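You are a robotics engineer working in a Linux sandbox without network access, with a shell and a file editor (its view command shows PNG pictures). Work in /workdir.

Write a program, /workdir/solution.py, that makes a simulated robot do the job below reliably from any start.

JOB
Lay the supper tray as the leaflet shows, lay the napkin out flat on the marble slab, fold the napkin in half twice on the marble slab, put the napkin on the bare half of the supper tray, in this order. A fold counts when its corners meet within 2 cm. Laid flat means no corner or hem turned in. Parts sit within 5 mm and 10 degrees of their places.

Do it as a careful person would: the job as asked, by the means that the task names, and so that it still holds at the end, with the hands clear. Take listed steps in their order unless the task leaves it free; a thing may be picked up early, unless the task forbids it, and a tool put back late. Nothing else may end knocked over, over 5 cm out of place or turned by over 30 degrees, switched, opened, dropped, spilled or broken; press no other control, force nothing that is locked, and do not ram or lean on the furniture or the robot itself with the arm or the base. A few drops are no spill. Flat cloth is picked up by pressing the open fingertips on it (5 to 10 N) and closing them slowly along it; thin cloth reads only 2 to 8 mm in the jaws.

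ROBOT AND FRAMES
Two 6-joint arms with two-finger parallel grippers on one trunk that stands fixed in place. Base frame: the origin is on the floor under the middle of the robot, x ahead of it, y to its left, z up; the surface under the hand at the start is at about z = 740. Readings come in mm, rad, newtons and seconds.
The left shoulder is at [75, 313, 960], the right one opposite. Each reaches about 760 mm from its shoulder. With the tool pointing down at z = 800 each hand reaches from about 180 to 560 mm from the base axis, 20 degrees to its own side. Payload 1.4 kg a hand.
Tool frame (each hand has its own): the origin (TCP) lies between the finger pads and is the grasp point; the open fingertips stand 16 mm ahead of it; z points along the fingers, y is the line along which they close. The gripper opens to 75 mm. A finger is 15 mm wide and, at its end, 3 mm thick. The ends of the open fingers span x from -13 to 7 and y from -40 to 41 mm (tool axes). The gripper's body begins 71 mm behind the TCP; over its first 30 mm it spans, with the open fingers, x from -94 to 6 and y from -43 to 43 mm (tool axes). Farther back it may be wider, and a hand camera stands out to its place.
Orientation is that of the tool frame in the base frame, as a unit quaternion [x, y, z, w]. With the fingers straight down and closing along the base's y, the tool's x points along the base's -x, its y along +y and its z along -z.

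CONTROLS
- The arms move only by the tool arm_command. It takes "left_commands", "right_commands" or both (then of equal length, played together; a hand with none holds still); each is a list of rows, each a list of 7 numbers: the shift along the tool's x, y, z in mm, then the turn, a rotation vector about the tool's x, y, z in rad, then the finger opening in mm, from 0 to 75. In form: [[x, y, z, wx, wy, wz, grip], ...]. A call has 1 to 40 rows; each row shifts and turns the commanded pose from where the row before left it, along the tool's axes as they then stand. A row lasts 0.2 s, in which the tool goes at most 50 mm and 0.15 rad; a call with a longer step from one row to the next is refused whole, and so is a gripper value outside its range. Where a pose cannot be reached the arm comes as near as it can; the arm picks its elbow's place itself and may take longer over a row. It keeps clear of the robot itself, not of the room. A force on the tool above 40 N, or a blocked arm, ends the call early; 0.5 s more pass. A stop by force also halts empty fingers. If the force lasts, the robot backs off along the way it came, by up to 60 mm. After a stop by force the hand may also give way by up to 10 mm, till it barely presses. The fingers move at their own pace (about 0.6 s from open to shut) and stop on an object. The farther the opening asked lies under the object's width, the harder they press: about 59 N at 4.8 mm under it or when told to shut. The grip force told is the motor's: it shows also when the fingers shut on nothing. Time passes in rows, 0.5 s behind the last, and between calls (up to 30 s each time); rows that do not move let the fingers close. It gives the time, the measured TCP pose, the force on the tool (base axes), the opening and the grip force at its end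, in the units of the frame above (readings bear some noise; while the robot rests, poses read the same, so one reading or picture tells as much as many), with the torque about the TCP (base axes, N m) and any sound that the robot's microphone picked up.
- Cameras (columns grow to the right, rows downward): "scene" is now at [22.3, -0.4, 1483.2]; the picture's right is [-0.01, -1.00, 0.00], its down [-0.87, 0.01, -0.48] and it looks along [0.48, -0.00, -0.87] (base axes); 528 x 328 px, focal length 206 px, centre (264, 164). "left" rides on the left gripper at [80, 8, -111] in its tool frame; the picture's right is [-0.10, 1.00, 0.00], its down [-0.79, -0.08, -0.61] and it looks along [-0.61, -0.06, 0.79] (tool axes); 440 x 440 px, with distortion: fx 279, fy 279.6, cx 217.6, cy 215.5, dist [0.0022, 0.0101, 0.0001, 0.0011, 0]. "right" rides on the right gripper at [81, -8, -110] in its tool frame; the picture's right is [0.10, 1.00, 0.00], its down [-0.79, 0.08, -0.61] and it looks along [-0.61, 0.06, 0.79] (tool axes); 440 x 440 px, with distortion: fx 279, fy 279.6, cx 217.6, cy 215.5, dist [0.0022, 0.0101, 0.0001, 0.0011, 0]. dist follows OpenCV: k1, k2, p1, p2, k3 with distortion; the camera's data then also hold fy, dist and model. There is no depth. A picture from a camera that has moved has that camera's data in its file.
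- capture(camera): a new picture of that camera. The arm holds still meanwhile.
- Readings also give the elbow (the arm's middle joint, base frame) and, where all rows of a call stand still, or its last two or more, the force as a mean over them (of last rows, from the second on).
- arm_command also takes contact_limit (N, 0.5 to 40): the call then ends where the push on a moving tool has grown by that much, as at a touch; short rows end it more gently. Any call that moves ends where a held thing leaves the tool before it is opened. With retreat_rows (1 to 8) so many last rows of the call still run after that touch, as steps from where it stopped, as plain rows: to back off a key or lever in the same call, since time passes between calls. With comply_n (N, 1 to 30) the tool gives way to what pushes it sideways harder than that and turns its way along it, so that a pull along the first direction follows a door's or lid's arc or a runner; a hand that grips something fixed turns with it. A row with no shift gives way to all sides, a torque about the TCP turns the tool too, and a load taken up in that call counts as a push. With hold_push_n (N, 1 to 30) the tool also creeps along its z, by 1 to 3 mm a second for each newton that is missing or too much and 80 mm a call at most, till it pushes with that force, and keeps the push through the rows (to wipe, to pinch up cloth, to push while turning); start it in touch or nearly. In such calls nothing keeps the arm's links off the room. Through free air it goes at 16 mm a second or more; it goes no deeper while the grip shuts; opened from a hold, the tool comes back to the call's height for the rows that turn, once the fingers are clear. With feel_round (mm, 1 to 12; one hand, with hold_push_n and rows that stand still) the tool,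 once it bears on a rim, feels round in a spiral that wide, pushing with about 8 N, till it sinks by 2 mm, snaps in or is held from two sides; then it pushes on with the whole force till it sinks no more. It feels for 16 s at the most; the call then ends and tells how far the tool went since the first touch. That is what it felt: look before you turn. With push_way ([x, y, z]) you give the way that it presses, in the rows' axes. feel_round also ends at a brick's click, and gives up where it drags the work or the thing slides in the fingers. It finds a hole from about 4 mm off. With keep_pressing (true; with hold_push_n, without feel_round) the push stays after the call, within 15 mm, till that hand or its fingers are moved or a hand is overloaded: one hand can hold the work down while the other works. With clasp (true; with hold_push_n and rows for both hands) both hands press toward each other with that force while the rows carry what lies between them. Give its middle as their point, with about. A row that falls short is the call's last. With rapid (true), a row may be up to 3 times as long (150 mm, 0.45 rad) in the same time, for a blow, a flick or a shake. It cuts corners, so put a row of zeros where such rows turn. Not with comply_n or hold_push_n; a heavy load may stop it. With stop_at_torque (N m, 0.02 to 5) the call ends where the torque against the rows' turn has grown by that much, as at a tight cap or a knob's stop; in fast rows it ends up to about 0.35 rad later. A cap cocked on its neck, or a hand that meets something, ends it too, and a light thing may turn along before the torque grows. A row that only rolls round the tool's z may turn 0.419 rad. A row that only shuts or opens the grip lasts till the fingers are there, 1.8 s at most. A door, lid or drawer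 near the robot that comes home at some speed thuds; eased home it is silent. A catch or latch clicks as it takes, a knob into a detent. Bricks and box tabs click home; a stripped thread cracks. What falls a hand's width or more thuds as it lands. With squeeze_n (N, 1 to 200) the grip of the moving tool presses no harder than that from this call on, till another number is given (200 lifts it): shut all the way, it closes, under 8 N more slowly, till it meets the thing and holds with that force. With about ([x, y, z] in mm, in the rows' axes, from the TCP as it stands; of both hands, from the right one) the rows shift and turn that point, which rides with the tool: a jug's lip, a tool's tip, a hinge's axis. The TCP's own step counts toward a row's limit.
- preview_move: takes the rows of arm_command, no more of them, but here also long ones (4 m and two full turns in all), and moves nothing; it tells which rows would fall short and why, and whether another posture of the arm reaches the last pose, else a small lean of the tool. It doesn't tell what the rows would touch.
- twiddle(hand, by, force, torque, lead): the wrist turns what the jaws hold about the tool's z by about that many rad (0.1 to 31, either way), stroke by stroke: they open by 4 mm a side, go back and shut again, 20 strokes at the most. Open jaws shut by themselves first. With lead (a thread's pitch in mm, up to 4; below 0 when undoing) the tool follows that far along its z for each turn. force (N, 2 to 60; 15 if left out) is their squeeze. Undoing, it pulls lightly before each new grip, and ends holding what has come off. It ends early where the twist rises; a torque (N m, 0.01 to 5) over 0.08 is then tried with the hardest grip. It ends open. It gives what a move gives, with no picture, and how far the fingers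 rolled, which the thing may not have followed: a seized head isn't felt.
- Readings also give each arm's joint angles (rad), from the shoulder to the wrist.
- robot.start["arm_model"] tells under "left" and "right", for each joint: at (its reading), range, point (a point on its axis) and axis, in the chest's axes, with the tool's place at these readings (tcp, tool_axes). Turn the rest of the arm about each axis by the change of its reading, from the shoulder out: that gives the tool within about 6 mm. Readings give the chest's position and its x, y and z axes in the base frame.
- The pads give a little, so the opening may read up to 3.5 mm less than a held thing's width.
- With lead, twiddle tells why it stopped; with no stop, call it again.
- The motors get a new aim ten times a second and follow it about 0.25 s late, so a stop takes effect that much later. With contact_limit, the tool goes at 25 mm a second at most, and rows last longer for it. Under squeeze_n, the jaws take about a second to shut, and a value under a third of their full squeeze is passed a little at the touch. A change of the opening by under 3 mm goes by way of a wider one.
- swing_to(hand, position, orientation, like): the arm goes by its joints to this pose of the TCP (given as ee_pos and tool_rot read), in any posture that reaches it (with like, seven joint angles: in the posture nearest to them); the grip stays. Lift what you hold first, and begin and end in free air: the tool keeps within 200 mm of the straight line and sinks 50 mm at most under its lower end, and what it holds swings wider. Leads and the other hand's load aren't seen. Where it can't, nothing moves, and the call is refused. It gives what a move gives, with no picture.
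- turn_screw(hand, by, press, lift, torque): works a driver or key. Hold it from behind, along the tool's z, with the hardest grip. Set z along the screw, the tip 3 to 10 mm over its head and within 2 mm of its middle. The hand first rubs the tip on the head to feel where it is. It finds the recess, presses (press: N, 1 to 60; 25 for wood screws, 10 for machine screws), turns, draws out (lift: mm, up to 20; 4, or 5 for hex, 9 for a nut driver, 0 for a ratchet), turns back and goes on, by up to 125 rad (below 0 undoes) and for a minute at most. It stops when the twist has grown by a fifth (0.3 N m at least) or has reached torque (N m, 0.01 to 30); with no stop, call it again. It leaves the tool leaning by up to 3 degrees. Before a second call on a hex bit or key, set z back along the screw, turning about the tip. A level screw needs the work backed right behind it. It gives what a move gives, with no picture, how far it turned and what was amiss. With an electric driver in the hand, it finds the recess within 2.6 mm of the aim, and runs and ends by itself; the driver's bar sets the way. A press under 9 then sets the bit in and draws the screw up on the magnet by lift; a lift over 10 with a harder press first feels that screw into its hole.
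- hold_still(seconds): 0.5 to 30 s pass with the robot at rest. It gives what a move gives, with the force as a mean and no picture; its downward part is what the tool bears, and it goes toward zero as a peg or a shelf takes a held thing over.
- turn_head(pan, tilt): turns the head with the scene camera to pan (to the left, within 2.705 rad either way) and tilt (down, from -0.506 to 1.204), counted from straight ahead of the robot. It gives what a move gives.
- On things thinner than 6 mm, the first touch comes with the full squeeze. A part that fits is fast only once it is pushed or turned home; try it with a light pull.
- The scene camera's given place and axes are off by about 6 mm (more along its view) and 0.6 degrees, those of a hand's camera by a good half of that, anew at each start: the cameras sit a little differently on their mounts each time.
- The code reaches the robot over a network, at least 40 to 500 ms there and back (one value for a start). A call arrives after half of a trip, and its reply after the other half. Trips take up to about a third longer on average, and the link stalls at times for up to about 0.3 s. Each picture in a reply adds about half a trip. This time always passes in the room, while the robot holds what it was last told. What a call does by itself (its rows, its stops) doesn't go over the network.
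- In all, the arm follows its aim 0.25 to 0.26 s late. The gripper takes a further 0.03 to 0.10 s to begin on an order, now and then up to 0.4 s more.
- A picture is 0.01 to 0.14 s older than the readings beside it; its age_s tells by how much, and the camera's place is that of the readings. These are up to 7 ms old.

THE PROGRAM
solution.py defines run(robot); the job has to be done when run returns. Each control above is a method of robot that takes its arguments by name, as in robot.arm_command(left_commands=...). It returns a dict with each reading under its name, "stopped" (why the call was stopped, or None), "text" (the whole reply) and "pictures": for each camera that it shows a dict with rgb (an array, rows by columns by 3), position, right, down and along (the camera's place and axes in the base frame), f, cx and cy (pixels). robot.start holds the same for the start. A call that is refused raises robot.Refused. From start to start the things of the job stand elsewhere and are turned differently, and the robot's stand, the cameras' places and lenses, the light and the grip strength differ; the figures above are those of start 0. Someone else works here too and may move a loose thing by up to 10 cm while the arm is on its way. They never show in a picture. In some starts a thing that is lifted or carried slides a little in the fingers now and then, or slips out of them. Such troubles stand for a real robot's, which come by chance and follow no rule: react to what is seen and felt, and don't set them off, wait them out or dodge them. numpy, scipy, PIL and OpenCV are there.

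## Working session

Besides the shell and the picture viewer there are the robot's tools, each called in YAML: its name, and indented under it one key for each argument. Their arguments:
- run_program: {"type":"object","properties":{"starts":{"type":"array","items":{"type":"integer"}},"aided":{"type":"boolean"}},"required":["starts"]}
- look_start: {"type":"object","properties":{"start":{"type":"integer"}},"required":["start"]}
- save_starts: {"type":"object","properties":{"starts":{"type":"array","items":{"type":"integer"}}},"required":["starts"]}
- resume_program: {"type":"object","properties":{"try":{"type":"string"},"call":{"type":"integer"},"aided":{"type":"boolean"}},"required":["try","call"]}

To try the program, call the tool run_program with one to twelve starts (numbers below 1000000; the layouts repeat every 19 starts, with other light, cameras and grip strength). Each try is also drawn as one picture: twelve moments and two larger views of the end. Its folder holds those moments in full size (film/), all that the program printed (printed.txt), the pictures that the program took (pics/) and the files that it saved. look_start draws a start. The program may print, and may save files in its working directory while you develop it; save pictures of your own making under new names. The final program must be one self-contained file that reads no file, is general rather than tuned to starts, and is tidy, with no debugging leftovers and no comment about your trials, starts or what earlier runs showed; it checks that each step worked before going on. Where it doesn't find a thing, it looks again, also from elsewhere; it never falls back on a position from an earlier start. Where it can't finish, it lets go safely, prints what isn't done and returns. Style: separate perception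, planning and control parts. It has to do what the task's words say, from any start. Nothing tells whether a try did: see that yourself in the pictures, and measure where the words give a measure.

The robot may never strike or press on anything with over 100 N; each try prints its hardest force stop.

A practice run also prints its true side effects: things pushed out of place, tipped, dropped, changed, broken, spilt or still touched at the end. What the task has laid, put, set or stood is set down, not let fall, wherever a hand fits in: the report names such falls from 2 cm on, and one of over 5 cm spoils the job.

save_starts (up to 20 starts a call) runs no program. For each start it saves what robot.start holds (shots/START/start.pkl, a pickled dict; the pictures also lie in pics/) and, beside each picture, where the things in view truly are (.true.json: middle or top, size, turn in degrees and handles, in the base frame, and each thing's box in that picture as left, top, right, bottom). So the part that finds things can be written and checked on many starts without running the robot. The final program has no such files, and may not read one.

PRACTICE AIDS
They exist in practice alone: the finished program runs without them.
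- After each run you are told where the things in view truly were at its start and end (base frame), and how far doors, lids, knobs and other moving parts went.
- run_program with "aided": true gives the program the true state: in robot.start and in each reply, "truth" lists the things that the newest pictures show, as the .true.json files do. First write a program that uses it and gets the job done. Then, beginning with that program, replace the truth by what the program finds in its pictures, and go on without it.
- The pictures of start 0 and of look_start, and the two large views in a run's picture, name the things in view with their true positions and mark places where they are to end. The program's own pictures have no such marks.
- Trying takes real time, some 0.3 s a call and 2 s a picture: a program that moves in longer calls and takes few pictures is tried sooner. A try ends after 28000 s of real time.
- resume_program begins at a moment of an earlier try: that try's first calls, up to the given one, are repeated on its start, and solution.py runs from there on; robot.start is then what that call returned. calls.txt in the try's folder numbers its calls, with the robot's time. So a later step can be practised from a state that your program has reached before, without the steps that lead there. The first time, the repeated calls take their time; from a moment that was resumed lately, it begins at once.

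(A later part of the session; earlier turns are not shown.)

```bash
cd /workdir && cat dev/p3_napkin.py dev/p4_planning.py dev/p5_clothplan.py
```

```text
# ======================================================================================
# Perception: the napkin
# ======================================================================================

NAPKIN_SIDE = 288.0


class Napkin:
    """The napkin's outline from above, and its four outermost corners, anticlockwise from the near right one."""

    def __init__(self, views, middle, tray):
        grid = Grid(middle - 260, middle + 260)
        points = grid.points(middle[2] + 3)
        red, self.seen = mosaic(views, points, lambda view: view.redness)
        plain = np.median(red[self.seen & (np.abs(red) < 0.15)])
        checks = self.seen & (red - plain > np.where(tray.distance(points) < 14, 0.6, 0.27))
        checks = cv2.morphologyEx(np.uint8(checks), cv2.MORPH_OPEN, disc(1))
        whole = cv2.dilate(cv2.erode(checks, disc(5)), disc(9))     # a whole check has pale cloth around it
        cloth = cv2.morphologyEx(checks | whole, cv2.MORPH_CLOSE, disc(14))
        outlines = cv2.findContours(cloth, cv2.RETR_EXTERNAL, cv2.CHAIN_APPROX_NONE)[0]
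        outline = max(outlines, key=cv2.contourArea, default=None)
        if outline is None or cv2.contourArea(outline) < 5000:
            raise Trouble("the napkin is not in view")
        self.grid, self.area = grid, cv2.contourArea(outline)
        self.outline = at_height(grid.place(outline[:, 0]), TABLE_Z)
        self.hull = at_height(grid.place(cv2.convexHull(outline)[:, 0]), TABLE_Z)
        self.corners = widest_four(self.hull)
        self.middle = self.corners.mean(0)

    def edge(self, start, end, low, high):
        """A point and the direction of the outline between low and high mm along the way from start to end."""
        ahead = unit(end - start)
        inward = np.cross(UP, ahead) * np.sign(np.cross(ahead, self.middle - start)[2])
        along, across = (self.outline - start) @ ahead, (self.outline - start) @ inward
        stops = np.linspace(low, high, 24)
        depth = np.array([across[np.abs(along - stop) < 4].min(initial=99) for stop in stops])
        slope = np.median((depth[12:] - depth[:12]) / (stops[12] - stops[0]))
        return start + np.median(depth - slope * stops) * inward, unit(ahead + slope * inward)

    def frame(self):
        """Where the corners would be if the four sides ran straight on."""
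        sides = zip(self.corners, np.roll(self.corners, -1, 0))
        lines = [self.edge(a, b, 0.08 * norm(b - a), 0.92 * norm(b - a)) for a, b in sides]
        return np.array([crossing(*lines[k - 1], *lines[k]) for k in range(4)])

    def hem_point(self, corner, toward, distance):
        """The point of the edge at that distance from a corner, and the way inward there."""
        start, end, other = self.corners[[corner, toward, (2 * corner - toward) % 4]]
        point, ahead = self.edge(start, end, max(distance - 25, 4), distance + 35)
        meeting = crossing(point, ahead, *self.edge(start, other, 4, 40))
        inward = np.cross(UP, ahead) * np.sign(np.cross(end - start, self.middle - start)[2])
        return point + (distance + np.clip((meeting - point) @ ahead, -6, 6)) * ahead, inward

    def dents(self):
        """How far the outline stays from each corner of the frame, and how far it strays from each side."""
        frame = self.frame()
        rim = np.linspace(frame, np.roll(frame, -1, 0), 25)
        gaps = norm(rim[:, :, None] - self.outline).min(-1)
        return gaps[0], gaps[3:-3].max(0)

    def sides(self):
        frame = self.frame()
        return norm(np.roll(frame, -1, 0) - frame)

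    def is_flat(self):
        return self.sides().min() > NAPKIN_SIDE - 13 and np.max(self.dents()) < 12


def crossing(first, first_way, second, second_way):
    sine = np.cross(first_way, second_way)[2]
    return first + first_way * np.cross(second - first, second_way)[2] / (sine if abs(sine) > 0.05 else np.inf)


def widest_four(hull):
    """The four points of a convex outline that span the largest area."""
    height = np.cross((hull[None] - hull[:, None])[:, :, None], (hull[None] - hull[:, None])[:, None])[..., 2]
    a, c = np.unravel_index((height.max(2) - height.min(2)).argmax(), height.shape[:2])
    corners = hull[[a, height[a, c].argmin(), c, height[a, c].argmax()]]
    return np.roll(corners, -corners.sum(1).argmin(), 0)


# ======================================================================================
# Planning: paths
# ======================================================================================

PLATFORM = Box([0, 0, 822], [170, 498, 52])     # the robot's own deck, with a margin
ARM_GAP = 20.0                                  # the robot keeps its links this far apart


def clearance(middles, radii, solids):
    """Least distance from each set of balls to any of the solids."""
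    return np.min([(solid.distance(middles) - radii).min(-1) for solid in solids] + [np.full(middles.shape[:-2], 99.0)], 0)


def gap_between(first, first_radii, second, second_radii):
    return (norm(first[..., :, None, :] - second[..., None, :, :]) - first_radii[:, None] - second_radii).min((-1, -2))


def arm_clearance(model, q, opening, solids):
    """Room around the arm; only the fingers may come down to the table. Balls stand for the other arm."""
    rest, hand = slice(FINGER_BALLS.stop - 6, None), slice(FINGER_BALLS.stop - 6, HAND_BALLS.stop)
    middles, radii = model.balls(q, opening, true=False)
    own = gap_between(middles[..., hand, :], radii[hand], middles[..., UPPER_ARM_BALLS, :], radii[UPPER_ARM_BALLS])
    body = clearance(middles[..., :-2, :], radii[:-2], [PLATFORM] + [s for s in solids if isinstance(s, Balls)])
    middles, radii = model.balls(q, opening)
    table = (middles[..., rest, 2] - radii[rest]).min(-1) - TABLE_Z
    around = clearance(middles[..., :-2, :], radii[:-2], [s for s in solids if not isinstance(s, Balls)])
    return np.min([own - ARM_GAP + 5, body, table, around], 0)


def arm_solid(model, q, opening):
    middles, radii = model.balls(q, opening, true=False)
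    return Balls(middles, radii + ARM_GAP - 5)


def pose_line(start, end, step):
    """Poses along a straight line; the steps are measured at the fingertips."""
    tips = [place + axes @ TIPS for place, axes in (start, end)]
    spin = turn_vector(start[1].T @ end[1])
    count = int(max(norm(tips[1] - tips[0]), 150 * norm(spin)) / step) + 1
    share = np.arange(1, count + 1)[:, None] / count
    axes = start[1] @ turn(spin * share)
    return tips[0] + (tips[1] - tips[0]) * share - axes @ TIPS, axes


def straight_path(model, q, poses, step):
    path = [q]
    for pose in poses:
        more, good = model.solve(*pose_line(model.pose(path[-1]), pose, step), spare=0)
        if not good[-1] or good.mean() < 0.6:
            raise Trouble("a straight move is out of reach")
        path += list(more[good])
    return path[1:]


def joint_path(model, stops, step):
    path = []
    for start, end in zip(stops, stops[1:]):
        places, axes = model.pose(np.linspace(start, end, 6))
        spins = turn_vector(np.swapaxes(axes[:-1], 1, 2) @ axes[1:])
        length = 5 * max(norm(np.diff(places, axis=0)).max(), 330 * norm(spins).max())
        path += list(np.linspace(start, end, int(length / step) + 2)[1:])


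def free_path(model, start, end, room, step, margin=12.0):
    """A path that keeps the margin, by way of higher poses if need be. room(q) gives the clearance."""
    ends, axes = model.pose(np.array([start, end]))
    limits = room(np.array([start, end])) - 1.5

    def free(q):
        needed = (limits + 0.1 * norm(model.pose(q)[0][:, None] - ends)).min(1)
        return room(q) >= np.minimum(margin, needed)

    if limits[1] < -8:
        raise Trouble("the goal of a move is taken up")
    if free(joint_path(model, [start, end], 15)).all():
        return list(joint_path(model, [start, end], step))
    which, up, back = combinations([0, 1], [0, 40, 90, 150], [0, 50, 110])
    raised = ends[which] + np.outer(up, UP) - back[:, None] * way(model.kin.bearing(ends[which])), axes[which]
    bearing, radius, roll = combinations(np.radians(np.arange(-100, 101, 20)), [260, 360], [-1.3, 0, 1.3])
    high = at_height(model.kin.base + radius[:, None] * way(bearing), 970), tool_axes(bearing + roll)
    q, good = model.solve(*[np.concatenate(part) for part in zip(raised, high)])
    stops = np.vstack([start, end, q[good][free(q[good])]])
    lengths = np.abs((stops[:, None] - stops) * [1.3, 1.3, 1, 1, 1, 1]).max(-1) + 0.05
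    checked = set()
    for _ in range(400):
        before = dijkstra(lengths, indices=1, return_predecessors=True)[1]
        if before[0] < 0:
            break
        route = [0]
        while route[-1] != 1:
            route.append(before[route[-1]])
        for a, b in set(zip(route, route[1:])) - checked:
            if not free(joint_path(model, stops[[a, b]], 15)).all():
                lengths[a, b] = lengths[b, a] = 0
                break
            checked.add((a, b))
        else:
            return list(joint_path(model, stops[route], step))
    raise Trouble("no free path")


def plan_view(example, now, points, unseen, distance, room):
    """Motor angles, best first, from which the camera sees many of the unseen points steeply, and what each sees."""
    model, middle = example.model, points[unseen].mean(0)
    yaw, tilt, aside, far, row = combinations(np.radians(np.arange(0, 360, 20.0)), np.radians(np.arange(-30, 46, 15.0)),
                                              [-0.4, 0, 0.4], distance * np.array([0.85, 1, 1.2]), [-0.45, -0.25])
    offset, mount = model.mount()
    axes = about(way(yaw), aside) @ tool_axes(yaw, tilt)
    rays = apply(axes @ mount, unit(np.c_[0 * row, row, 1 + 0 * row]))
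    q, good = model.solve(middle - far[:, None] * rays - axes @ offset, axes)
    q, far = q[good], far[good]
    place, axes = model.camera(q)
    rays = points - place[:, None]
    steep = -rays[..., 2] / norm(rays)
    frame = np.pad(example.free(14)[14:-14, 14:-14], 14)
    sees = (sample(frame, example.pixels(rays @ axes)) > 0) & (steep > 0.55)
    merit = (sees * steep)[:, unseen].mean(1) + 0.2 * (sees * steep).mean(1)
    order = np.argsort(0.07 * np.abs(q - now).max(1) + 0.2 * np.abs(far / distance - 1) - merit)[:300]
    order = order[room(q[order]) > 14]
    return q[order], sees[order]


# ======================================================================================
# Planning: hands on the cloth
# ======================================================================================

PINCH_OPENING = 40.0


def pinch_options(model, point, slide, later, solids, weight, dip):
    """Costs and motor angles (hovering, just above, touching, shut) of the ways to pinch at a point, best first.

    The fingers are to close along slide, by which the hand moves meanwhile; dip lowers the hind finger.
    later is a place where the hand must be able to close along another heading, and that heading."""
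    pleat = heading(slide) + np.pi / 2
    yaw, tilt = combinations(pleat + np.radians(np.arange(-180, 180, 7.5)), np.radians(np.arange(-20, 50, 5.0)))
    axes = (about(way(pleat + wrap(yaw - pleat, np.pi)), -dip) @ tool_axes(yaw, tilt))[:, None]
    places = point + np.array([14 * UP, 14 * UP, 0 * UP, slide, slide + 14 * UP]) - axes @ TIPS
    places[:, 0] -= 52 * axes[:, 0, :, 2]
    q, good = model.solve(places, axes)
    cost = np.abs(tilt) + tilt ** 2 + 0.15 * q[:, 1, 5] ** 2 + weight * np.abs(wrap(yaw - pleat, np.pi))
    if later is not None:
        roll = wrap(yaw + later[1] - heading(slide) - model.kin.bearing(later[0]))
        cost = cost + 4 * np.maximum(np.abs(roll) - 1.85, 0)
    q, cost = q[good.all(1), :4], cost[good.all(1)]
    cost = cost + np.where(arm_clearance(model, q, PINCH_OPENING, solids).min(1) > 5, 0, np.inf)
    order = np.argsort(cost)[:np.isfinite(cost).sum()]
    return cost[order], q[order]


def best_together(models, options):
    """The cheapest of each arm's options such that the arms stay well apart; None if there is none."""
    if not all(len(cost) for cost, _ in options):
        return None
    if len(models) == 1:
        return [options[0][1][0]]
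    coarse = np.r_[0, 1, 28:30, 30:39:2, 39:42, 44:55]
    (first, radii), (second, _) = [model.balls(q[:150], PINCH_OPENING, False) for model, (_, q) in zip(models, options)]
    first, second, radii = first[..., coarse, :], second[..., coarse, :], radii[coarse]
    costs = options[0][0][:150, None] + options[1][0][:150]
    order, best, choice = np.argsort(costs, axis=None), np.inf, None
    for start in range(0, len(order), 300):
        a, b = np.unravel_index(order[start:start + 300], costs.shape)
        if costs[a[0], b[0]] >= best:
            break
        spare = gap_between(first[a], radii, second[b], radii).min(1) - ARM_GAP
        total = costs[a, b] + np.where(spare > 6, np.maximum(30 - spare, 0) / 60, np.inf)
        if total.min() < best:
            best, choice = total.min(), [options[0][1][a[total.argmin()]], options[1][1][b[total.argmin()]]]
    return choice


def plan_pinches(models, wishes, solids, weight=1.0, dip=0.0):
    options = [pinch_options(model, *wish, solids, weight, dip) for model, wish in zip(models, wishes)]
    found = best_together(models, options)
    if not found:
        raise Trouble("the napkin can't be reached there")
    return found


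def plan_carry(models, starts, stations, solids, step):
    """Paths that take the fingertips through stations (a point and wanted axes for each hand), leaning as needed."""
    twist, lean, aside = combinations(np.radians([-90, -60, -40, -25, -12, 0, 12, 25, 40, 60, 90]),
                                      np.radians(np.arange(-36, 79, 6)), np.radians([-30, -15, 0, 15, 30]))
    paths = [[q] for q in starts]
    for station in stations:
        options = []
        for model, path, (point, wanted) in zip(models, paths, station):
            place, before = model.pose(path[-1])
            bearing = model.kin.bearing(point)
            axes = about(way(bearing), aside) @ about(way(bearing - np.pi / 2), lean) @ about(UP, twist) @ wanted
            spin = turn_vector(before.T @ axes)
            share = np.array([[1 / 3], [2 / 3], [1.0]])
            axes = before @ turn(spin[:, None] * share)
            tips = place + before @ TIPS
            q, good = model.solve(tips + (point - tips) * share - axes @ TIPS, axes)
            cost = 1.3 * np.abs(twist) + 0.6 * np.hypot(lean, aside) + 0.3 * norm(spin) + 2 * np.maximum(0.75 - q[:, -1, 2], 0)
            q, cost = q[good.all(1)], cost[good.all(1)]
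            cost = cost + np.where(arm_clearance(model, q, PINCH_OPENING, solids).min(1) > 4, 0, np.inf)
            order = np.argsort(cost)[:np.isfinite(cost).sum()]
            options.append((cost[order], q[order]))
        found = best_together(models, options)
        if not found:
            raise Trouble(f"the napkin can't be carried to {np.round(station[0][0])}" + str([len(c) for c, _ in options]))
        ends = [q[-1] for q in found]
        lines = [np.array([path[-1], *straight_path(model, path[-1], [model.pose(end)], step)])
                 for model, path, end in zip(models, paths, ends)]
        shares = np.linspace(0, 1, max(map(len, lines)))[1:]
        for path, line in zip(paths, lines):
            path += list(np.array([np.interp(shares, np.linspace(0, 1, len(line)), joint) for joint in line.T]).T)
    return [path[1:] for path in paths]
```

```bash
cd /workdir && cat dev/p6_control.py dev/p7_hands.py dev/p9_cloth.py
```

```text
# ======================================================================================
# Control: one arm
# ======================================================================================

class Arm:
    """Moves one arm along paths of motor angles, making up for the joints' friction."""

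    STIFFNESS = np.array([80.0, 80, 80, 12, 10, 10])    # N m per rad

    def __init__(self, robot, side):
        self.robot, self.side, self.model = robot, side, ArmModel(robot.start, side)
        self.friction = np.radians([0.4, 1.3, 1.1, 1.2, 0.9, 1.2])    # how far each joint trails its command
        self.q, self.lag = self.model.kin.at, np.zeros(6)
        self.commanded, self.grip = None, 75.0
        self.read(robot.start)
        self.aim = self.q

    def read(self, reply, path=()):
        for q in [*path, np.array(reply[f"{self.side}_joint angles"])[JOINTS]]:
            self.lag, self.q = np.clip(self.lag + q - self.q, -ArmModel.BACKLASH, ArmModel.BACKLASH), q
        self.opening = reply[f"{self.side}_opening"]
        self.force = np.array(reply.get(f"{self.side}_mean force", reply[f"{self.side}_wrist_force"]))
        self.stopped = reply.get("stopped")

    def pose(self):
        return self.model.pose(self.q - self.lag)

    def tips(self):
        """Where the fingertips are meant to be."""
        place, axes = self.model.pose(self.aim)
        return place + axes @ TIPS

    def miss(self):
        return self.pose()[0] - self.model.pose(self.aim)[0]

    def axes(self):
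        return self.model.pose(self.aim)[1]

    def line(self, offset, step):
        place, axes = self.model.pose(self.aim)
        return straight_path(self.model, self.aim, [(place + offset, axes)], step)

    def pressing(self, q, force):
        """The command under which the fingertips, held at q, press down with that force."""
        place, axes, points, joint_axes = self.model.kin.chain(q + self.model.errors[:6])
        bend = np.cross(joint_axes, (place + axes @ TIPS - points) / 1000) @ (-force * UP) / self.STIFFNESS
        return q + bend + 0.85 * np.clip(2 * bend, -self.friction, self.friction) * [0, 1, 1, 1, 1, 0]

    def look(self):
        picture = self.robot.capture(camera=self.side)["pictures"][self.side]
        return View(picture, self.model, self.q - self.lag, self.opening)

    def sync(self):
        """Sets the commanded pose, which is unknown at the start and after a stop, to the measured one."""
        kin = self.model.kin
        self.aim = np.clip(self.q, kin.low, kin.high)
        place, axes = self.commanded = kin.pose(self.aim)
        try:
            self.read(self.robot.swing_to(hand=self.side, position=place.tolist(),
                                          orientation=Rotation.from_matrix(axes).as_quat().tolist(),
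                                          like=np.insert(self.aim, 2, 0.0).tolist()))
            return True
        except self.robot.Refused:
            return False

    def rows(self, commands, grips):
        rows = []
        for q, grip in zip(commands, grips):
            (start, start_axes), (end, end_axes) = self.commanded, self.model.kin.pose(q)
            spin = turn_vector(start_axes.T @ end_axes)
            count = int(max(np.linalg.norm(end - start) / 49, np.linalg.norm(spin) / 0.147)) + 1
            for step in range(count):
                shift = (start_axes @ turn(spin * step / count)).T @ (end - start) / count
                rows.append([*shift.tolist(), *(spin / count).tolist(), float(grip)])
            self.commanded = end, end_axes
        return rows

    def leading(self, path):
        """Commands for a path: each joint's command leads by its friction, and rests at the end."""
        commands, side = [], np.zeros(6)
        for before, q in zip([self.q, *path], path):
            side = np.clip(side + (q - before) / 0.003, -1, 1)
            commands.append(q + 0.85 * side * self.friction)
        return commands + [commands[-1], path[-1]]

    def send(self, commands, grips=None, **options):
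        return drive({self: commands}, grips, lead=False, **options)

    def follow(self, path, grips=None, **options):
        return drive({self: path}, grips, **options)

    def settle(self, tolerance=1.2, tries=4):
        """Nudges the joints until the hand is at its aim."""
        lead = np.full(6, 0.7)
        for _ in range(tries):
            if norm(self.miss()) < tolerance:
                break
            before, miss = self.q, self.aim - self.q + self.lag
            side = np.sign(miss) * (np.abs(miss) > [0.0012, 0.0012, 0.0015, 0.002, 0.003, 0.008])
            self.send([self.aim + side * (lead * self.friction + ArmModel.BACKLASH)] * 2 + [self.aim])
            left = (self.aim - self.q + self.lag) * side
            lead = np.clip(lead + np.where(np.abs(self.q - before) < 0.0012, 0.2 * np.abs(side), left / self.friction), 0.3, 2)
        return norm(self.miss())


def drive(paths, grips=None, lead=True, **options):
    """Plays equally long paths on one arm or both; tells whether they ran to their end."""
    rows, known = {}, {}
    for arm, path in paths.items():
        known[arm] = arm.commanded is not None or arm.sync()
        commands = np.clip(arm.leading(path) if lead else path, arm.model.kin.low, arm.model.kin.high)
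        openings = np.atleast_1d(arm.grip if grips is None else grips)
        rows[arm] = arm.rows(commands, np.pad(openings, (0, len(commands) - len(openings)), "edge"))
        arm.grip, arm.aim = float(openings[-1]), path[-1]
    length = max(map(len, rows.values()))
    for arm in rows:
        rows[arm] += [[0.0] * 6 + [arm.grip]] * (length - len(rows[arm]))
    done = True
    for first in range(0, length, 40):
        reply = arm.robot.arm_command(**{f"{a.side}_commands": rows[a][first:first + 40] for a in rows}, **options)
        for arm, path in paths.items():
            arm.read(reply, path[:-1] if lead else ())
            if reply["stopped"] or f"{arm.side} hand out of reach" in reply["text"]:
                arm.aim, known[arm], done = arm.q, False, False
        if not done:
            break
    for arm in paths:
        if not known[arm]:
            arm.commanded = None
    return done


# ======================================================================================
# Control: both arms among the things on the table
# ======================================================================================

class Hands:
    """Both arms; they keep clear of each other and of the solids."""

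    LOW_THINGS = Box([400, 0, TABLE_Z], [900, 1500, 40])    # a hand that travels stays above this

    def __init__(self, robot):
        self.robot = robot
        self.both = self.left, self.right = [Arm(robot, "left"), Arm(robot, "right")]
        self.solids = {}

    def other(self, arm):
        return self.right if arm is self.left else self.left

    def obstacles(self, arms):
        return [*self.solids.values(), *[arm_solid(a.model, a.q, a.opening) for a in self.both if a not in arms]]

    def room(self, arm, opening, alone=False):
        solids = [self.LOW_THINGS, *self.obstacles(self.both if alone else [arm])]
        return lambda q: arm_clearance(arm.model, q, opening, solids)

    def travel(self, arm, q, grip=None, step=40, make_way=True):
        """Goes to motor angles through free air; the other arm makes way if it must."""
        opening = max(arm.opening, grip or 0)
        for _ in range(3):
            try:
                path = free_path(arm.model, arm.aim, q, self.room(arm, opening), step)
            except Trouble:
                if not make_way:
                    raise
                self.park(self.other(arm))
                path = free_path(arm.model, arm.aim, q, self.room(arm, opening), step)
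            if arm.follow(path, grip):
                return
            if arm.stopped:
                break
        raise Trouble("an arm was stopped on its way")

    def polar(self, arm, bearing, radius, z, roll=0, tilt=0):
        """Motor angles for a pose given from the arm's own base, in degrees."""
        bearing, roll, tilt = np.radians([bearing, roll, tilt])
        q, _ = arm.model.solve(at_height(arm.model.kin.base + radius * way(bearing), z), tool_axes(bearing + roll, tilt))
        return np.clip(q, arm.model.kin.low, arm.model.kin.high)

    def park(self, arm):
        q = self.polar(arm, 45 if arm is self.left else 15, 280, 975)
        if np.abs(q - arm.aim).max() > 0.02:
            self.travel(arm, q, make_way=False)

    def look_at(self, arm, points, distance, grip=None, most=3):
        """Pictures that together show the points."""
        unseen, views = np.ones(len(points), bool), []
        opening = arm.opening if grip is None else grip
        example = View(self.robot.start["pictures"][arm.side], arm.model, arm.q, opening)
        while unseen.any() and len(views) < most:
            q, sees = plan_view(example, arm.aim, points, unseen, distance, self.room(arm, opening, alone=True))
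            if not len(q) or not sees[0, unseen].any():
                break
            self.travel(arm, q[0], grip)
            views.append(arm.look())
            unseen &= ~sees[0]
        if not views:
            raise Trouble("a place can't be looked at")
        return views

    def shift(self, arms, offset, step):
        if not drive({arm: arm.line(offset, step) for arm in arms}):
            raise Trouble("a hand was stopped")

    def carry(self, arms, stations, step, grips=None):
        """Takes the fingertips through stations: a point and wanted axes for each hand."""
        paths = plan_carry([a.model for a in arms], [a.aim for a in arms], stations, self.obstacles(arms), step)
        if not drive(dict(zip(arms, paths)), grips):
            raise Trouble("the napkin slipped, or a hand was stopped")

    def glide(self, arms, offsets, step, grips=None):
        self.carry(arms, [[(arm.tips() + offset, arm.axes()) for arm in arms] for offset in offsets], step, grips)

    def pinch(self, arms, plan, opening=PINCH_OPENING, force=8.0):
        """Presses the open fingertips down and shuts them while the hands slide; tells which hands hold cloth."""
        self.travel(arms[0], plan[0][0], opening)
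        if len(arms) == 2:
            try:
                self.travel(arms[1], plan[1][0], opening, make_way=False)
            except Trouble:
                self.travel(arms[1], plan[1][0], opening)
                self.travel(arms[0], plan[0][0], opening, make_way=False)
        if not drive({arm: np.linspace(stops[0], stops[1], 4)[1:] for arm, stops in zip(arms, plan)}):
            raise Trouble("a hand was stopped")
        commands = {}
        for arm, (_, above, touch, shut) in zip(arms, plan):
            arm.settle(1.5, 2)
            down = arm.leading(np.linspace(above, touch, 4)[1:])[:-2]
            along = [arm.pressing(q, force) for q in np.linspace(touch, shut, 11)]
            commands[arm] = down + [(down[-1] + along[0]) / 2] + along[:1] * 2 + along + along[-1:] * 3 + [shut]
        drive(commands, np.r_[[opening] * 6, np.linspace(opening, 0, 11)], lead=False)
        self.shift(arms, 12 * UP, 6)
        return [arm.opening > 0.4 for arm in arms]

    def let_go(self, arms, ahead):
        """Opens and sweeps the held hem forward with the hind finger, so that it falls flat and isn't turned in."""
        self.glide(arms, [14 * ahead + 2 * UP, 36 * ahead + 3 * UP], 5, [10, 20, 30])
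        self.glide(arms, [25 * UP, 60 * UP - 25 * ahead], 12, [30, 30, PINCH_OPENING])


# ======================================================================================
# The job: the napkin
# ======================================================================================

STUB = 23.0             # this much of a pinched hem stands between the fingers
CORNER_INSET = 12.0
TAUT = 9.0              # each hand is told to go this much farther than a held hem lets it


class NapkinWork:
    """Corners are counted anticlockwise from the near right one."""

    def __init__(self, hands, table):
        self.hands, self.table = hands, table
        self.middle = at_height([np.clip(392, table.slab[0] - 45, table.slab[0] + 30), table.slab[1] - 35], TABLE_Z)

    def look(self):
        hands, square = self.hands, np.array(combinations(*[np.linspace(-165, 165, 7)] * 2, [0])).T
        hands.park(hands.right)
        self.views = hands.look_at(hands.left, self.middle + square, 370, 0)
        self.napkin = Napkin(self.views, self.table.slab, self.table.tray)
        return self.napkin

    def plan_hems(self, arms, takes, laters=(None, None), dip=0.5):
        """takes gives each hand's corner, the neighbour along the edge to be held, and the distance from the corner."""
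        hems = [self.napkin.hem_point(*take) for take in takes]
        wishes = [(point + (PINCH_OPENING / 2 - 10) * inward, 13 * inward, later) for (point, inward), later in zip(hems, laters)]
        return plan_pinches([a.model for a in arms], wishes, self.hands.obstacles(self.hands.both), 3, dip / PINCH_OPENING)

    def take(self, arms, plan, **options):
        if not all(self.hands.pinch(arms, plan, **options)):
            raise Trouble("the fingers closed on nothing")

    def put_down(self):
        """After a mishap: a hand that still holds cloth lays it down, and both hands rise."""
        hands = self.hands
        for arm in sorted(hands.both, key=lambda arm: 0.4 < arm.opening < 12):
            if 0.4 < arm.opening < 12 and arm.grip == 0:
                outward = unit(at_height(arm.tips(), TABLE_Z) - self.middle)
                if arm.tips()[2] > TABLE_Z + 60:
                    outward = unit([-1, 0.7 if arm is hands.left else -0.7, 0])
                    hands.park(hands.other(arm))
                    hands.carry([arm], [[(self.middle + d * outward + z * UP, arm.axes())]
                                        for d, z in ((-60, 240), (130, 12))], 20)
                hands.let_go([arm], outward)
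            elif arm.tips()[2] < TABLE_Z + 70:
                hands.glide([arm], [60 * UP], 15, PINCH_OPENING)

    def draw_out(self):
        """Pulls the crumpled napkin by its far left part, so that two corners lie apart and within reach."""
        hands, arms, napkin = self.hands, [self.hands.left], self.napkin
        inward = unit(napkin.middle - napkin.corners[2])
        point = napkin.corners[2] + 30 * inward
        self.take(arms, plan_pinches([arms[0].model], [(point, inward, None)], hands.obstacles(hands.both)), opening=50)
        pull = self.middle + [70, 125, 0] - point
        hands.glide(arms, [0.1 * pull + 20 * UP, 0.95 * pull + 20 * UP, pull], 15)
        hands.glide(arms, [30 * UP, 80 * UP], 10, [15, 30, 45])

    def plan_spread(self, first, second, inset):
        chord = wrap(heading(self.napkin.corners[first] - self.napkin.corners[second]) - np.pi / 2)
        takes = [(first, second, inset), (second, first, CORNER_INSET)]
        inwards = [heading(self.napkin.hem_point(*take)[1]) for take in takes]
        turns = [-chord - wrap(inward - chord, np.pi) for inward in inwards]
        laters = [(self.middle + [-120, y, 0], inward + turned) for y, inward, turned in zip((130, -130), inwards, turns)]
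        return self.plan_hems(self.hands.both, takes, laters), turns, NAPKIN_SIDE - inset - CORNER_INSET

    def spread(self, plan, turns, width, sense=1):
        """Lifts the napkin by two corners, lets it hang with a taut hem and lays it down toward the robot."""
        hands, arms, middle = self.hands, self.hands.both, self.middle
        self.take(arms, plan)
        between, centre = arms[0].tips() - arms[1].tips(), (arms[0].tips() + arms[1].tips()) / 2
        chord, half, held = wrap(heading(between) - np.pi / 2), norm(between) / 2 + 4, [arm.axes() for arm in arms]

        def station(point, share=1.0):
            across = half * way((1 - share) * chord + np.pi / 2)
            return [(point + side * across, about(UP, share * turned) @ axes) for side, turned, axes in zip((1, -1), turns, held)]

        above, hang = at_height(centre + 70 * unit(self.napkin.middle - centre), 880), middle + [80 * sense, 0, 300]
        hands.carry(arms, [station(above, 0), station(at_height((above + middle) / 2, 980), 0.4),
                           station(middle + [20 * sense, 0, 290], 0.8), station(hang)], 25)
        while (arms[1].miss() - arms[0].miss())[1] / 2 < TAUT - 2 and half < width / 2 + TAUT:
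            half = min(half + 8, width / 2 + TAUT)
            hands.carry(arms, [station(hang)], 6)
        path = [(172, 295), (170, 266), (107, 242), (22, 158), (-58, 78), (-124, 10)]
        hands.carry(arms, [station(middle + [x * sense, 0, z]) for x, z in path], 15)
        hands.let_go(arms, sense * way(np.pi))

    def lay_flat(self):
        for attempt in range(5):
            napkin = self.look()
            if napkin.is_flat():
                return
            try:
                if attempt == 0 or napkin.area < 0.3 * NAPKIN_SIDE ** 2:
                    self.draw_out()
                else:
                    self.spread(*self.choose_spread())
            except Trouble as trouble:
                P("TROUBLE", trouble)
                self.put_down()
        raise Trouble("the napkin doesn't lie flat")

    def choose_spread(self):
        napkin = self.napkin
        crumpled = napkin.area < 0.6 * NAPKIN_SIDE ** 2
        for first, second in [(3, 0), (1, 0), (0, 1)] if crumpled else [(1, 0), (0, 1), (3, 0)]:
            try:
                return self.plan_spread(first, second, 28 if crumpled else CORNER_INSET)
            except Trouble:
                continue
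        raise Trouble("no two corners are within reach")

    def fold(self, arms, takes, landing, dip):
        """Takes an edge over to the opposite one."""
        hands, frame = self.hands, self.napkin.frame()
        a, b, _ = takes[0]
        ahead = unit(frame[(2 * a - b) % 4] + frame[(a + 2) % 4] - frame[a] - frame[b])
        self.take(arms, self.plan_hems(arms, takes, [(frame[(2 * a - b) % 4], heading(ahead)) for a, b, _ in takes], dip))
        starts, held, goals = np.array([at_height(arm.tips(), TABLE_Z) for arm in arms]), [arm.axes() for arm in arms], []
        for start, (a, b, _) in zip(starts, takes):
            onto, beside = frame[(2 * a - b) % 4], frame[(a + 2) % 4]
            goals.append(onto + (start - frame[a]) @ unit(frame[b] - frame[a]) * unit(beside - onto) - STUB * ahead)
        half = norm(starts[0] - starts[-1]) / 2 + TAUT
        starts, goals = [ends.mean(0) + half * unit(ends - ends.mean(0)) for ends in (starts, np.array(goals))]
        path = [(0.03, 16), (0.12, 35), (0.3, 82), (0.5, 125), (0.65, 108), (0.8, 76), (0.9, 45), (0.96, landing + 13), (1, landing)]
        hands.carry(arms, [list(zip(starts + share * (goals - starts) + z * UP, held)) for share, z in path], 12)
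        hands.let_go(arms, ahead)

    def fold_hanging(self):
        hands, arms, frame, middle = self.hands, self.hands.both, self.napkin.frame(), self.middle
        self.take(arms, self.plan_hems(arms, [(3, 2, norm(frame[3] - frame[2]) / 2), (0, 1, norm(frame[1] - frame[0]) / 2)]))
        half, held = norm(arms[0].tips() - arms[1].tips()) / 2 + TAUT, [arm.axes() for arm in arms]
        path = [(0, 25), (0, 100), (40, 160), (85, 150), (83, 122), (35, 95), (-50, 12)]
        hands.carry(arms, [[(middle + [x, y, z], axes) for y, axes in zip((half, -half), held)] for x, z in path], 12)
        hands.let_go(arms, way(np.pi))

    def move_to_tray(self):
        hands, arms, frame = self.hands, [self.hands.left], self.napkin.frame()
        take = 0, 1, norm(frame[1] - frame[0]) / 2
        self.take(arms, self.plan_hems(arms, [take], [(self.table.bare, np.pi / 2)], 1.5), force=10)
        start, ahead = at_height(arms[0].tips(), TABLE_Z), way(-np.pi / 2)
        held = about(UP, np.pi / 2 - heading(self.napkin.hem_point(*take)[1])) @ arms[0].axes()
        goal = at_height(self.table.bare + (NAPKIN_SIDE / 4 - STUB + 8) * ahead, TABLE_Z)
        hands.solids.pop("tray")
        path = [start + 20 * ahead + 40 * UP, goal - 210 * ahead + 50 * UP, goal - 40 * ahead + 50 * UP, goal + 20 * UP]
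        hands.carry(arms, [[(point, held)] for point in path], 12)
        hands.let_go(arms, 0.6 * ahead)
```

```bash
cd /workdir && cat dev/x_base.py dev/x_cloth.py dev/devlog.py b.sh dev/fake.py dev/ov.py dev/vw.py dev/lag.py dev/lg.py dev/pv.py; ls runs | tail -30
```

```text
SURVEY={'right':[(45,300,985,0,0,75),(30,400,930,60,0,75),(60,380,985,-20,15,0),(75,380,960,-70,0,75),(55,330,930,20,-8,0),(15,280,985,40,0,75),(0,260,985,0,0,75)],
 'left':[(70,250,985,0,0,0),(60,400,985,-10,12,0),(45,400,950,-75,0,75),(30,250,985,0,0,0),(15,380,985,0,15,0),(-5,400,930,70,0,75),(-25,250,985,0,0,0),(-45,400,950,50,0,75),(-25,340,890,0,-15,75),(10,330,990,-60,0,75)]}
def P(*a):
    print(DEV.calls(),*a,file=open('out.txt','a'))
def survey(H):
    cal=Calibration([a.model for a in H.both])
    H.travel(H.left,H.polar(H.left,*SURVEY['left'][0][:5]),0)
    for a in H.both[::-1]:
        W=[]
        for ps in SURVEY[a.side]:
            H.travel(a,H.polar(a,*ps[:5]),ps[5]); W.append(a.look()); cal.add(W[-1])
        cal.tips[a.side]=find_fingertips([w for w in W if w.opening>70])
    P('cal',cal.solve(),len(cal.pairs))
    DEV.note('models',**{a.side:dict(errors=a.model.errors) for a in H.both})
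def begin(robot,resume=None):
    truth()
    if robot.start['time_s']<1:
        H=Hands(robot);survey(H);return H
    import pickle
    now=robot.start;Lg=pickle.load(open(f'/workdir/runs/{resume}/log.pkl','rb'));robot.start=Lg[0][2];H=Hands(robot)
    for a in H.both:
        a.read(now);a.aim=a.q;a.grip=a.opening if a.opening>4 else 0.
        a.model.errors=[kw for n,kw,r in Lg if n=='note:models'][-1][a.side]['errors']
    for l in Lg[:40]: TR.update({t['name']:t for t in l[2].get('truth') or [] if t['name'] not in TR})
    return H
TR={}
def truth():
    TR.update({t['name']:t for t in DEV.truth or []});return TR
def ticket():
    import os
    for n in range(99):
        try: os.mkdir(f'/workdir/tmp/lock{n}');return n
        except FileExistsError: pass
def cors(): return np.array(truth()['napkin']['own_corners'])
def plog(*t): P(*t,cors().ravel().astype(int)-[0,0,740]*4,truth()['napkin']['lies_open'],truth()['napkin']['top_z'])
def after(cls,name,f):
    old=getattr(cls,name)
    def new(s,*a,**k):
        r=old(s,*a,**k);f(s,r,*a);return r
    setattr(cls,name,new)
def quiet(H):
    try:
        for a,b in((H.left,95),(H.right,0)): H.travel(a,H.polar(a,b,430,1250,0,120))
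    except Exception as e: P('quiet',e)

def yaw_of(x): return int(np.degrees(wrap(heading(x.axes()[:,1])-np.pi/2)))
def tp(arms): return np.array([a.tips()+a.miss()-[0,0,740] for a in arms]).ravel().round().astype(int)
after(Hands,'pinch',lambda s,r,arms,*a:plog('pinch',[(x.opening,yaw_of(x),int(np.degrees(np.arcsin(-x.pose()[1][2,0])))) for x in arms],tp(arms)))
def looked(s,r):
    DEV.note('napkin',count=len(s.views),slab=s.table.slab);plog('LOOK',round(r.area/288**2,2),r.sides().astype(int),np.round(r.dents()).ravel().astype(int))
after(NapkinWork,'look',looked)
def let_go(s,arms,ahead,z=6,pat=False):
    plog('landed',tp(arms),[yaw_of(a) for a in arms])
    mid=np.mean([a.tips() for a in arms],0);held=[a.axes() for a in arms]
    pts=[at_height(a.tips()+a.miss()*(len(arms)==2),740+z) for a in arms]
    lean=[-h[:,2]@ahead for h in held]
    def st(d,up=0): return [(p+d*ahead+(up+13*abs(h[2,1]))*UP,h) for p,h in zip(pts,held)]
    s.carry(arms,[st(12,2)],5,[10,18,26])
    for a in arms: a.settle(2.5,2)
    s.carry(arms,[st(26),st(36,-2)]+[st(37,-z-2)]*pat,4)
    plog('swept',tp(arms))
    s.glide(arms,[25*UP,60*UP-25*ahead],12,[26,26,PINCH_OPENING])
Hands.let_go=let_go
def pat(W,k,where,rows):
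    H=W.hands;a=H.left;f=W.napkin.frame();out=unit(f[k]-f.mean(0))
    hover,above,touch,shut=plan_pinches([a.model],[(f[k]-where*out,-(40-where)*out,None)],H.obstacles([a]))[0]
    H.travel(a,hover,0);ax=a.axes()
    H.carry([a],[[(f[k]-42*out+z*UP,ax)] for z in (45,14)],12);a.settle(2,2)
    H.carry([a],[[(f[k]-(where+10)*out+9*UP,ax)],[(f[k]-where*out+2*UP,ax)]],4)
    a.send([a.pressing(touch,8)]*rows+[touch]);plog('pressed',k,tp([a]))
    H.glide([a],[20*UP,60*UP],10);plog('patted')
def plan_spread(self, first, second, insets):
    chord = wrap(heading(self.napkin.corners[first] - self.napkin.corners[second]) - np.pi / 2)
    takes = [(first, second, insets[0]), (second, first, insets[1])]
    inwards = [heading(self.napkin.hem_point(*take)[1]) for take in takes]
    turns = [-chord - wrap(inward - chord, np.pi) for inward in inwards]
    laters = [(self.middle + [-120, y, 0], inward + turned) for y, inward, turned in zip((110, -110), inwards, turns)]
    return self.plan_hems(self.hands.both, takes, laters), turns, NAPKIN_SIDE - sum(insets)
def fold(self,arms,takes,low,dip,lean=0,pat=False,slack=11):
    hands, frame = self.hands, self.napkin.frame();a, b, _ = takes[0]
    ahead = unit(frame[(2 * a - b) % 4] + frame[(a + 2) % 4] - frame[a] - frame[b])
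    before=cors();lower=np.argsort(before@ahead)[2:]
    self.take(arms, self.plan_hems(arms, takes, [(frame[(2 * a - b) % 4], heading(ahead)) for a, b, _ in takes], dip))
    starts, held = np.array([at_height(arm.tips(), TABLE_Z) for arm in arms]), [arm.axes() for arm in arms]
    starts=starts+TAUT*unit(starts-starts.mean(0))
    def go(*path,step=10):
        hands.carry(arms,[[(s+np.broadcast_to(d,2)[i]*ahead+np.broadcast_to(z,2)[i]*UP,about(np.cross(UP,ahead),l*lean)@h) for i,(s,h) in enumerate(zip(starts,held))] for d,z,l in path],step)
    go((0,25,0),(30,62,0),(80,85,0))
    moved=(cors()-before)[lower]@ahead
    far=np.array([(frame[(2*a-b)%4]-s)@ahead+moved[norm(before[lower]-frame[(2*a-b)%4]).argmin()] for s,(a,b,_) in zip(starts,takes)])
    plog('apex',tp(arms),'far',far.round(),'moved',moved.round())
    for a in arms: a.look()
    c=far-144;T=c+9
    go((c+4,T-slack,.1),(c+.5*(T-slack-5),.87*(T-slack-5),.4),(c+.87*(T-slack-9),.5*(T-slack-9),.8),(c+T-slack-9,low+8,1))
    plog('low',tp(arms))
    for e in (-4,10):
        go((c+T+e,low+2,1),step=5);plog('pull',e,tp(arms))
    for a in arms: a.look()
    hands.let_go(arms,ahead,low,pat)
class Tb: pass
def run(robot):
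    n=ticket();H=begin(robot);T=Tb();tray=np.array(truth()['supper tray']['centre']);T.slab=at_height(tray+[15,330,0],740);T.bare=tray+[-64,0,0];P('variant',n)
    H.solids=dict(tray=Box(tray,[170,115,12]),things=Box(tray+[125,0,30],[35,105,48]),leaflet=Box(T.slab+[310,0,130],[5,330,150],about([0,1,0],.47)))
    T.tray=H.solids['tray'];W=NapkinWork(H,T)
    def attempt(f):
        for _ in range(2):
            try: f();return W.look()
            except Trouble as t: P('TROUBLE',t);W.put_down();W.look()
    try:
        W.look();attempt(W.draw_out)
        W.middle[1]=T.slab[1]-45
        if n%3==0 or tray[1]>-20:
            W.middle[0]=405;attempt(lambda:W.spread(*plan_spread(W,3,0,(38,36))))
            W.middle[0]=max(385,T.slab[0]-50);attempt(lambda:W.spread(*plan_spread(W,1,0,(24,30))))
        else:
            W.middle[0]=max(372,T.slab[0]-50);W.k=2;attempt(lambda:W.spread(*plan_spread(W,3,0,((38,55)[n%3-1],36)),-1))
        for k,f in enumerate(W.napkin.frame()):
            if cors()[norm(cors()-f).argmin(),2]>746: pat(W,k,(7,16)[n%2],(4,25)[n//2%2])
        W.look();inset=(36,50)[n//6]
        attempt(lambda:fold(W,H.both,[(3,0,inset),(0,3,inset)],7,.5,pat=n%2))
        attempt(lambda:fold(W,[H.left],[(1,0,(72,56)[n%2])],11,1.2,lean=(0,.4,.7)[n%3],pat=n//2%2))
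        H.let_go=lambda arms,ahead:let_go(H,arms,ahead,20);W.move_to_tray()
        W.middle=at_height(T.bare,748);W.table.slab=W.middle;W.look()
    finally: quiet(H)


# ---- development wrapper
import pickle as _pk, time as _tm, traceback as _tb
class _Logged:
    def __init__(s, robot):
        s._r = robot; s.log = []; s.Refused = robot.Refused
        s.start = robot.start; s._add('start', {}, robot.start); s.truth = robot.start.get('truth')
    def _add(s, name, kw, r):
        d = dict(r); d.pop('text', None) if not r.get('stopped') and 'out of reach' not in r.get('text','') else None
        d['pictures'] = {c: dict(p, rgb=cv2.imencode('.png', np.ascontiguousarray(p['rgb']))[1]) for c, p in r.get('pictures', {}).items()}
        s.log.append((name, kw, d))
        if r.get('truth'): s.truth = r['truth']
    def note(s, name, **kw):
        s.log.append(('note:' + name, kw, {}))
    def calls(s):
        return sum(1 for l in s.log if not l[0].startswith('note') and l[0] != 'start')
    def __getattr__(s, name):
        def call(**kw):
            r = getattr(s._r, name)(**kw); s._add(name, kw, r); return r
        return call
_run = run
def run(robot):
    np.set_printoptions(precision=1, suppress=True, linewidth=170)
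    w = _Logged(robot); t = _tm.time(); globals()['DEV'] = w
    try: _run(w)
    except Exception as e: print('CRASH', repr(e)[:100]); print(_tb.format_exc(), file=open('out.txt', 'a'))
    finally:
        _pk.dump(w.log, open('log.pkl', 'wb')); print('real time', round(_tm.time() - t), 'cpu', round(_tm.process_time()))
cd /workdir/dev; cat p[0-9]*.py x_base.py "$@" devlog.py > ../solution.py; python3 -m py_compile ../solution.py; date
rm -rf /workdir/tmp/lock*
# kinematic stand-in for dry runs of the planning code
import sys,pickle,json,glob,numpy as np,os
sys.path.insert(0,'/workdir');import solution as S
from scipy.spatial.transform import Rotation
class Fake:
    class Refused(Exception):pass
    def __init__(s,n):
        s.start=pickle.load(open(f'/workdir/shots/{n}/start.pkl','rb'))
        s.start['truth']=sum([json.load(open(f))['things'] for f in glob.glob(f'/workdir/shots/{n}/pics/*.true.json')],[])
        s.k={h:S.Kinematics(s.start,h) for h in('left','right')};s.p={h:s.k[h].pose(s.k[h].at) for h in s.k};s.r=dict(s.start);s.t=0
    def rep(s):
        for h in s.k: s.r[h+'_joint angles']=np.insert(s.k[h].solve(*s.p[h]),2,0)
        return dict(s.r,pictures={})
    def swing_to(s,hand,position,orientation,like=None): s.p[hand]=np.array(position),Rotation.from_quat(orientation).as_matrix();return s.rep()
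    def arm_command(s,**kw):
        for h in s.k:
            for r in kw.get(h+'_commands',[]):
                p,R=s.p[h];s.p[h]=p+R@r[:3],R@S.turn(r[3:6]);s.r[h+'_opening']=max(r[6],1.5)
        return s.rep()
    def capture(s,camera): return s.start
    def hold_still(s,seconds): return s.rep()
S.Calibration.solve=lambda s:0;S.Calibration.add=lambda s,v:0
import cv2
def look(s,old=S.NapkinWork.look):
    s.k=getattr(s,'k',-1)+1;m=s.middle[:2];sl=s.table.slab[:2];h=144
    sq=lambda a,b,c,d:m+np.array([[a,c],[b,c],[b,d],[a,d]])
    poly=[sl+np.array([[-68,-119],[60,-20],[35,75],[-150,40],[-150,-20],[-125,-80]]),m+np.array([[-20,-90],[120,30],[125,170],[-70,140],[-75,0]]),sq(-h,h,-h,110),sq(-h,h,-h,h),sq(-h,h,-h,h),sq(0,h,-h,h),sq(0,h,0,h),sq(-72,72,-72,72)][s.k]
    def mosaic(v,pts,l):
        im=np.zeros(pts.shape[:2],'f4');cv2.fillPoly(im,[np.int32(poly-pts[0,0,:2])[:,::-1].copy()],1);return im,im>-1
    S.mosaic=mosaic;return old(s)
S.NapkinWork.look=look
os.chdir('/workdir/tmp')
for n in sys.argv[1:]:
    open('out.txt','w');S.run(Fake(int(n)));t=open('out.txt').read();print(n,[l.split('] [')[0].replace('1.5, ','').replace('pinch ','') for l in t.split('\n') if ' pinch [' in l or 'TROUB' in l],t[t.find('Traceback'):][-900:])
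os.system('rm -rf /workdir/tmp/lock*')
import sys;sys.path.insert(0,'/workdir/dev')
from vw import *
cols=int(sys.argv[1]);size=int(sys.argv[2]);out=[]
for run in sys.argv[3:]:
    run,*sel=run.replace('runs/','').split(':')
    L=load(run);V=views(run,os.environ.get('BASE'));i=-1;row=[]
    for n,kw,r in L:
        if not n.startswith('note'): i+=1
        if n=='note:napkin':
            vs=[V[k] for k in sorted(V) if k<=i][-kw['count']:];g=S.Grid(kw['slab']-220,kw['slab']+220,440/size/2)
            im=cv2.resize(np.uint8(S.mosaic(vs,g.points(kw['slab'][2]+3),lambda v:v.rgb)[0]),(size,size),interpolation=cv2.INTER_AREA)
            for p,c in zip(vs[-1].truth['napkin']['own_corners'],((0,255,0),(0,255,255),(0,0,255),(255,255,0))): cv2.circle(im,tuple(np.int32(g.pixel(p)/2)),2,c,-1)
            im=top(im);cv2.putText(im,run[9:]+':'+str(i),(2,12),0,.4,(0,255,0));row.append(im)
    if sel: row=[row[int(k)] for k in sel if -len(row)<=int(k)<len(row)]
    out+=row
save(out,cols)
# offline: calibrated Views of a run
import sys,pickle,importlib,types;sys.path.insert(0,'/workdir/dev')
from lg import *
import glob,os
S=types.ModuleType('S')
exec(compile(''.join(open(f).read() for f in sorted(glob.glob('/workdir/dev/p[0-9]*.py'))),'S','exec'),S.__dict__)
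def views(run,base=None):
    L=load(run);B=load(base) if base else L
    M={s:S.ArmModel(B[0][2],s) for s in('left','right')};er=[kw for n,kw,r in B if n=='note:models'][-1]
    for s in M: M[s].errors=er[s]['errors']
    V={};i=-1;T={}
    for n,kw,r in L:
        if n.startswith('note'): continue
        i+=1;T={**T,**{t['name']:t for t in r.get('truth') or []}}
        if n=='capture' and kw['camera']!='scene':
            s=kw['camera'];v=V[i]=S.View(r['pictures'][s],M[s],np.array(last[s+'_joint angles'])[S.JOINTS],last[s+'_opening']);v.truth=T
        elif 'left_joint angles' in r: last=r
    return V
def top(im): return np.ascontiguousarray(im[::-1,::-1])
def save(ims,cols,name='a'):
    ims=[np.dstack([i]*3) if i.ndim==2 else i for i in ims];h=max(i.shape[0] for i in ims);w=max(i.shape[1] for i in ims)
    ims=[np.pad(i,((0,h-i.shape[0]),(0,w-i.shape[1]),(0,0))) for i in ims]
    while len(ims)%cols: ims.append(ims[0]*0)
    cv2.imwrite(f'/workdir/tmp/{name}.png',np.uint8(np.vstack([np.hstack(ims[i:i+cols]) for i in range(0,len(ims),cols)]))[...,::-1])
import sys;sys.path.insert(0,'/workdir/dev')
from vw import *
import pickle
from scipy.spatial.transform import Rotation
def calls(run):
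    L=pickle.load(open(f'/workdir/runs/{run}/log.pkl','rb'));K={s:S.Kinematics(L[0][2],s) for s in('left','right')};C={s:None for s in K};last=L[0][2];out=[];i=-1
    for n,kw,r in L:
        if n.startswith('note'): continue
        i+=1
        if n=='swing_to': C[kw['hand']]=np.array(kw['position']),Rotation.from_quat(kw['orientation']).as_matrix()
        if n=='arm_command':
            for s in K:
                if s+'_commands' in kw and C[s] is not None:
                    qs=[]
                    for row in kw[s+'_commands']:
                        p,R=C[s];C[s]=p+R@row[:3],R@S.turn(row[3:6]);qs.append(K[s].solve(*C[s]))
                    if 'text' in r: C[s]=None;continue
                    out.append(dict(i=i,side=s,cmd=np.array(qs),q0=np.array(last[s+'_joint angles'])[S.JOINTS],q1=np.array(r[s+'_joint angles'])[S.JOINTS],op=r[s+'_opening'],kin=K[s]))
        if 'left_joint angles' in r: last=r
    return out
if __name__=='__main__':
    ims=[]
    for run in sys.argv[1:]:
        D=calls(run)
        for side in('left','right'):
            for j in range(6):
                im=np.full((200,260,3),255,'u1');cv2.putText(im,f'{run[9:]} {side} j{j}',(2,12),0,.4,(0,0,0))
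                for y in(-2,-1,0,1,2): cv2.line(im,(0,100-40*y),(260,100-40*y),(210,210,210))
                for d in D:
                    if d['side']!=side or len(d['cmd'])<5 or .3<d['op']<12: continue
                    c=d['cmd'][:,j];v=c[-3]-c[-4];lead=c[-2]-c[-1];p=d['kin'].chain(d['q1'])
                    if abs(lead)<.005 or v*lead<=0 or abs(d['q1'][j]-d['q0'][j])<.015 or p[0][2]<765: continue
                    r=S.norm(p[2][4,:2]-d['kin'].base[:2]);col=(255,0,0) if abs(v)>.04 else (0,160,0) if abs(v)>.012 else (0,0,255)
                    cv2.circle(im,(int((r-100)/2),int(100-40*np.degrees(c[-2]-d['q1'][j]))),2,col,-1 if lead>0 else 1)
                ims.append(im)
    save(ims,6)
import pickle,cv2,numpy as np
np.set_printoptions(precision=2,suppress=True,linewidth=170)
def load(run):
    L=pickle.load(open(f'/workdir/runs/{run}/log.pkl','rb'))
    for n,kw,r in L:
        for p in r.get('pictures',{}).values(): p['rgb']=cv2.imdecode(p['rgb'],1)
    return L
# pv.py RUN cols size first last : hand pictures of a run -> tmp/a.png
import sys;sys.path.insert(0,'/workdir/dev')
from lg import *
run,cols,size=sys.argv[1],int(sys.argv[2]),int(sys.argv[3])
c=[l for l in load(run) if not l[0].startswith('note')]
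sel=[]
for a in sys.argv[4:]:
    lo,hi=(a.split('-')*2)[:2];sel+=range(int(lo),min(int(hi)+1,len(c)))
out=[]
for i in sel or range(1,len(c)):
    if c[i][0]=='capture':
        p=cv2.resize(list(c[i][2]['pictures'].values())[0]['rgb'][:370,35:405],(size,size),interpolation=cv2.INTER_AREA);cv2.putText(p,str(i),(3,14),0,.5,(0,255,0));out.append(p)
while len(out)%cols: out.append(out[0]*0)
cv2.imwrite('/workdir/tmp/a.png',np.vstack([np.hstack(out[i:i+cols]) for i in range(0,len(out),cols)])[...,::-1])
023_start22
023_start27
023_start29
023_start3
023_start7
023_start8
024_start10
024_start13
024_start14
024_start17
024_start2
024_start21
024_start22
024_start27
024_start29
024_start3
024_start7
024_start8
025_start10
025_start13
025_start14
025_start17
025_start2
025_start26
025_start29
025_start3
025_start32
025_start33
025_start7
025_start8
```

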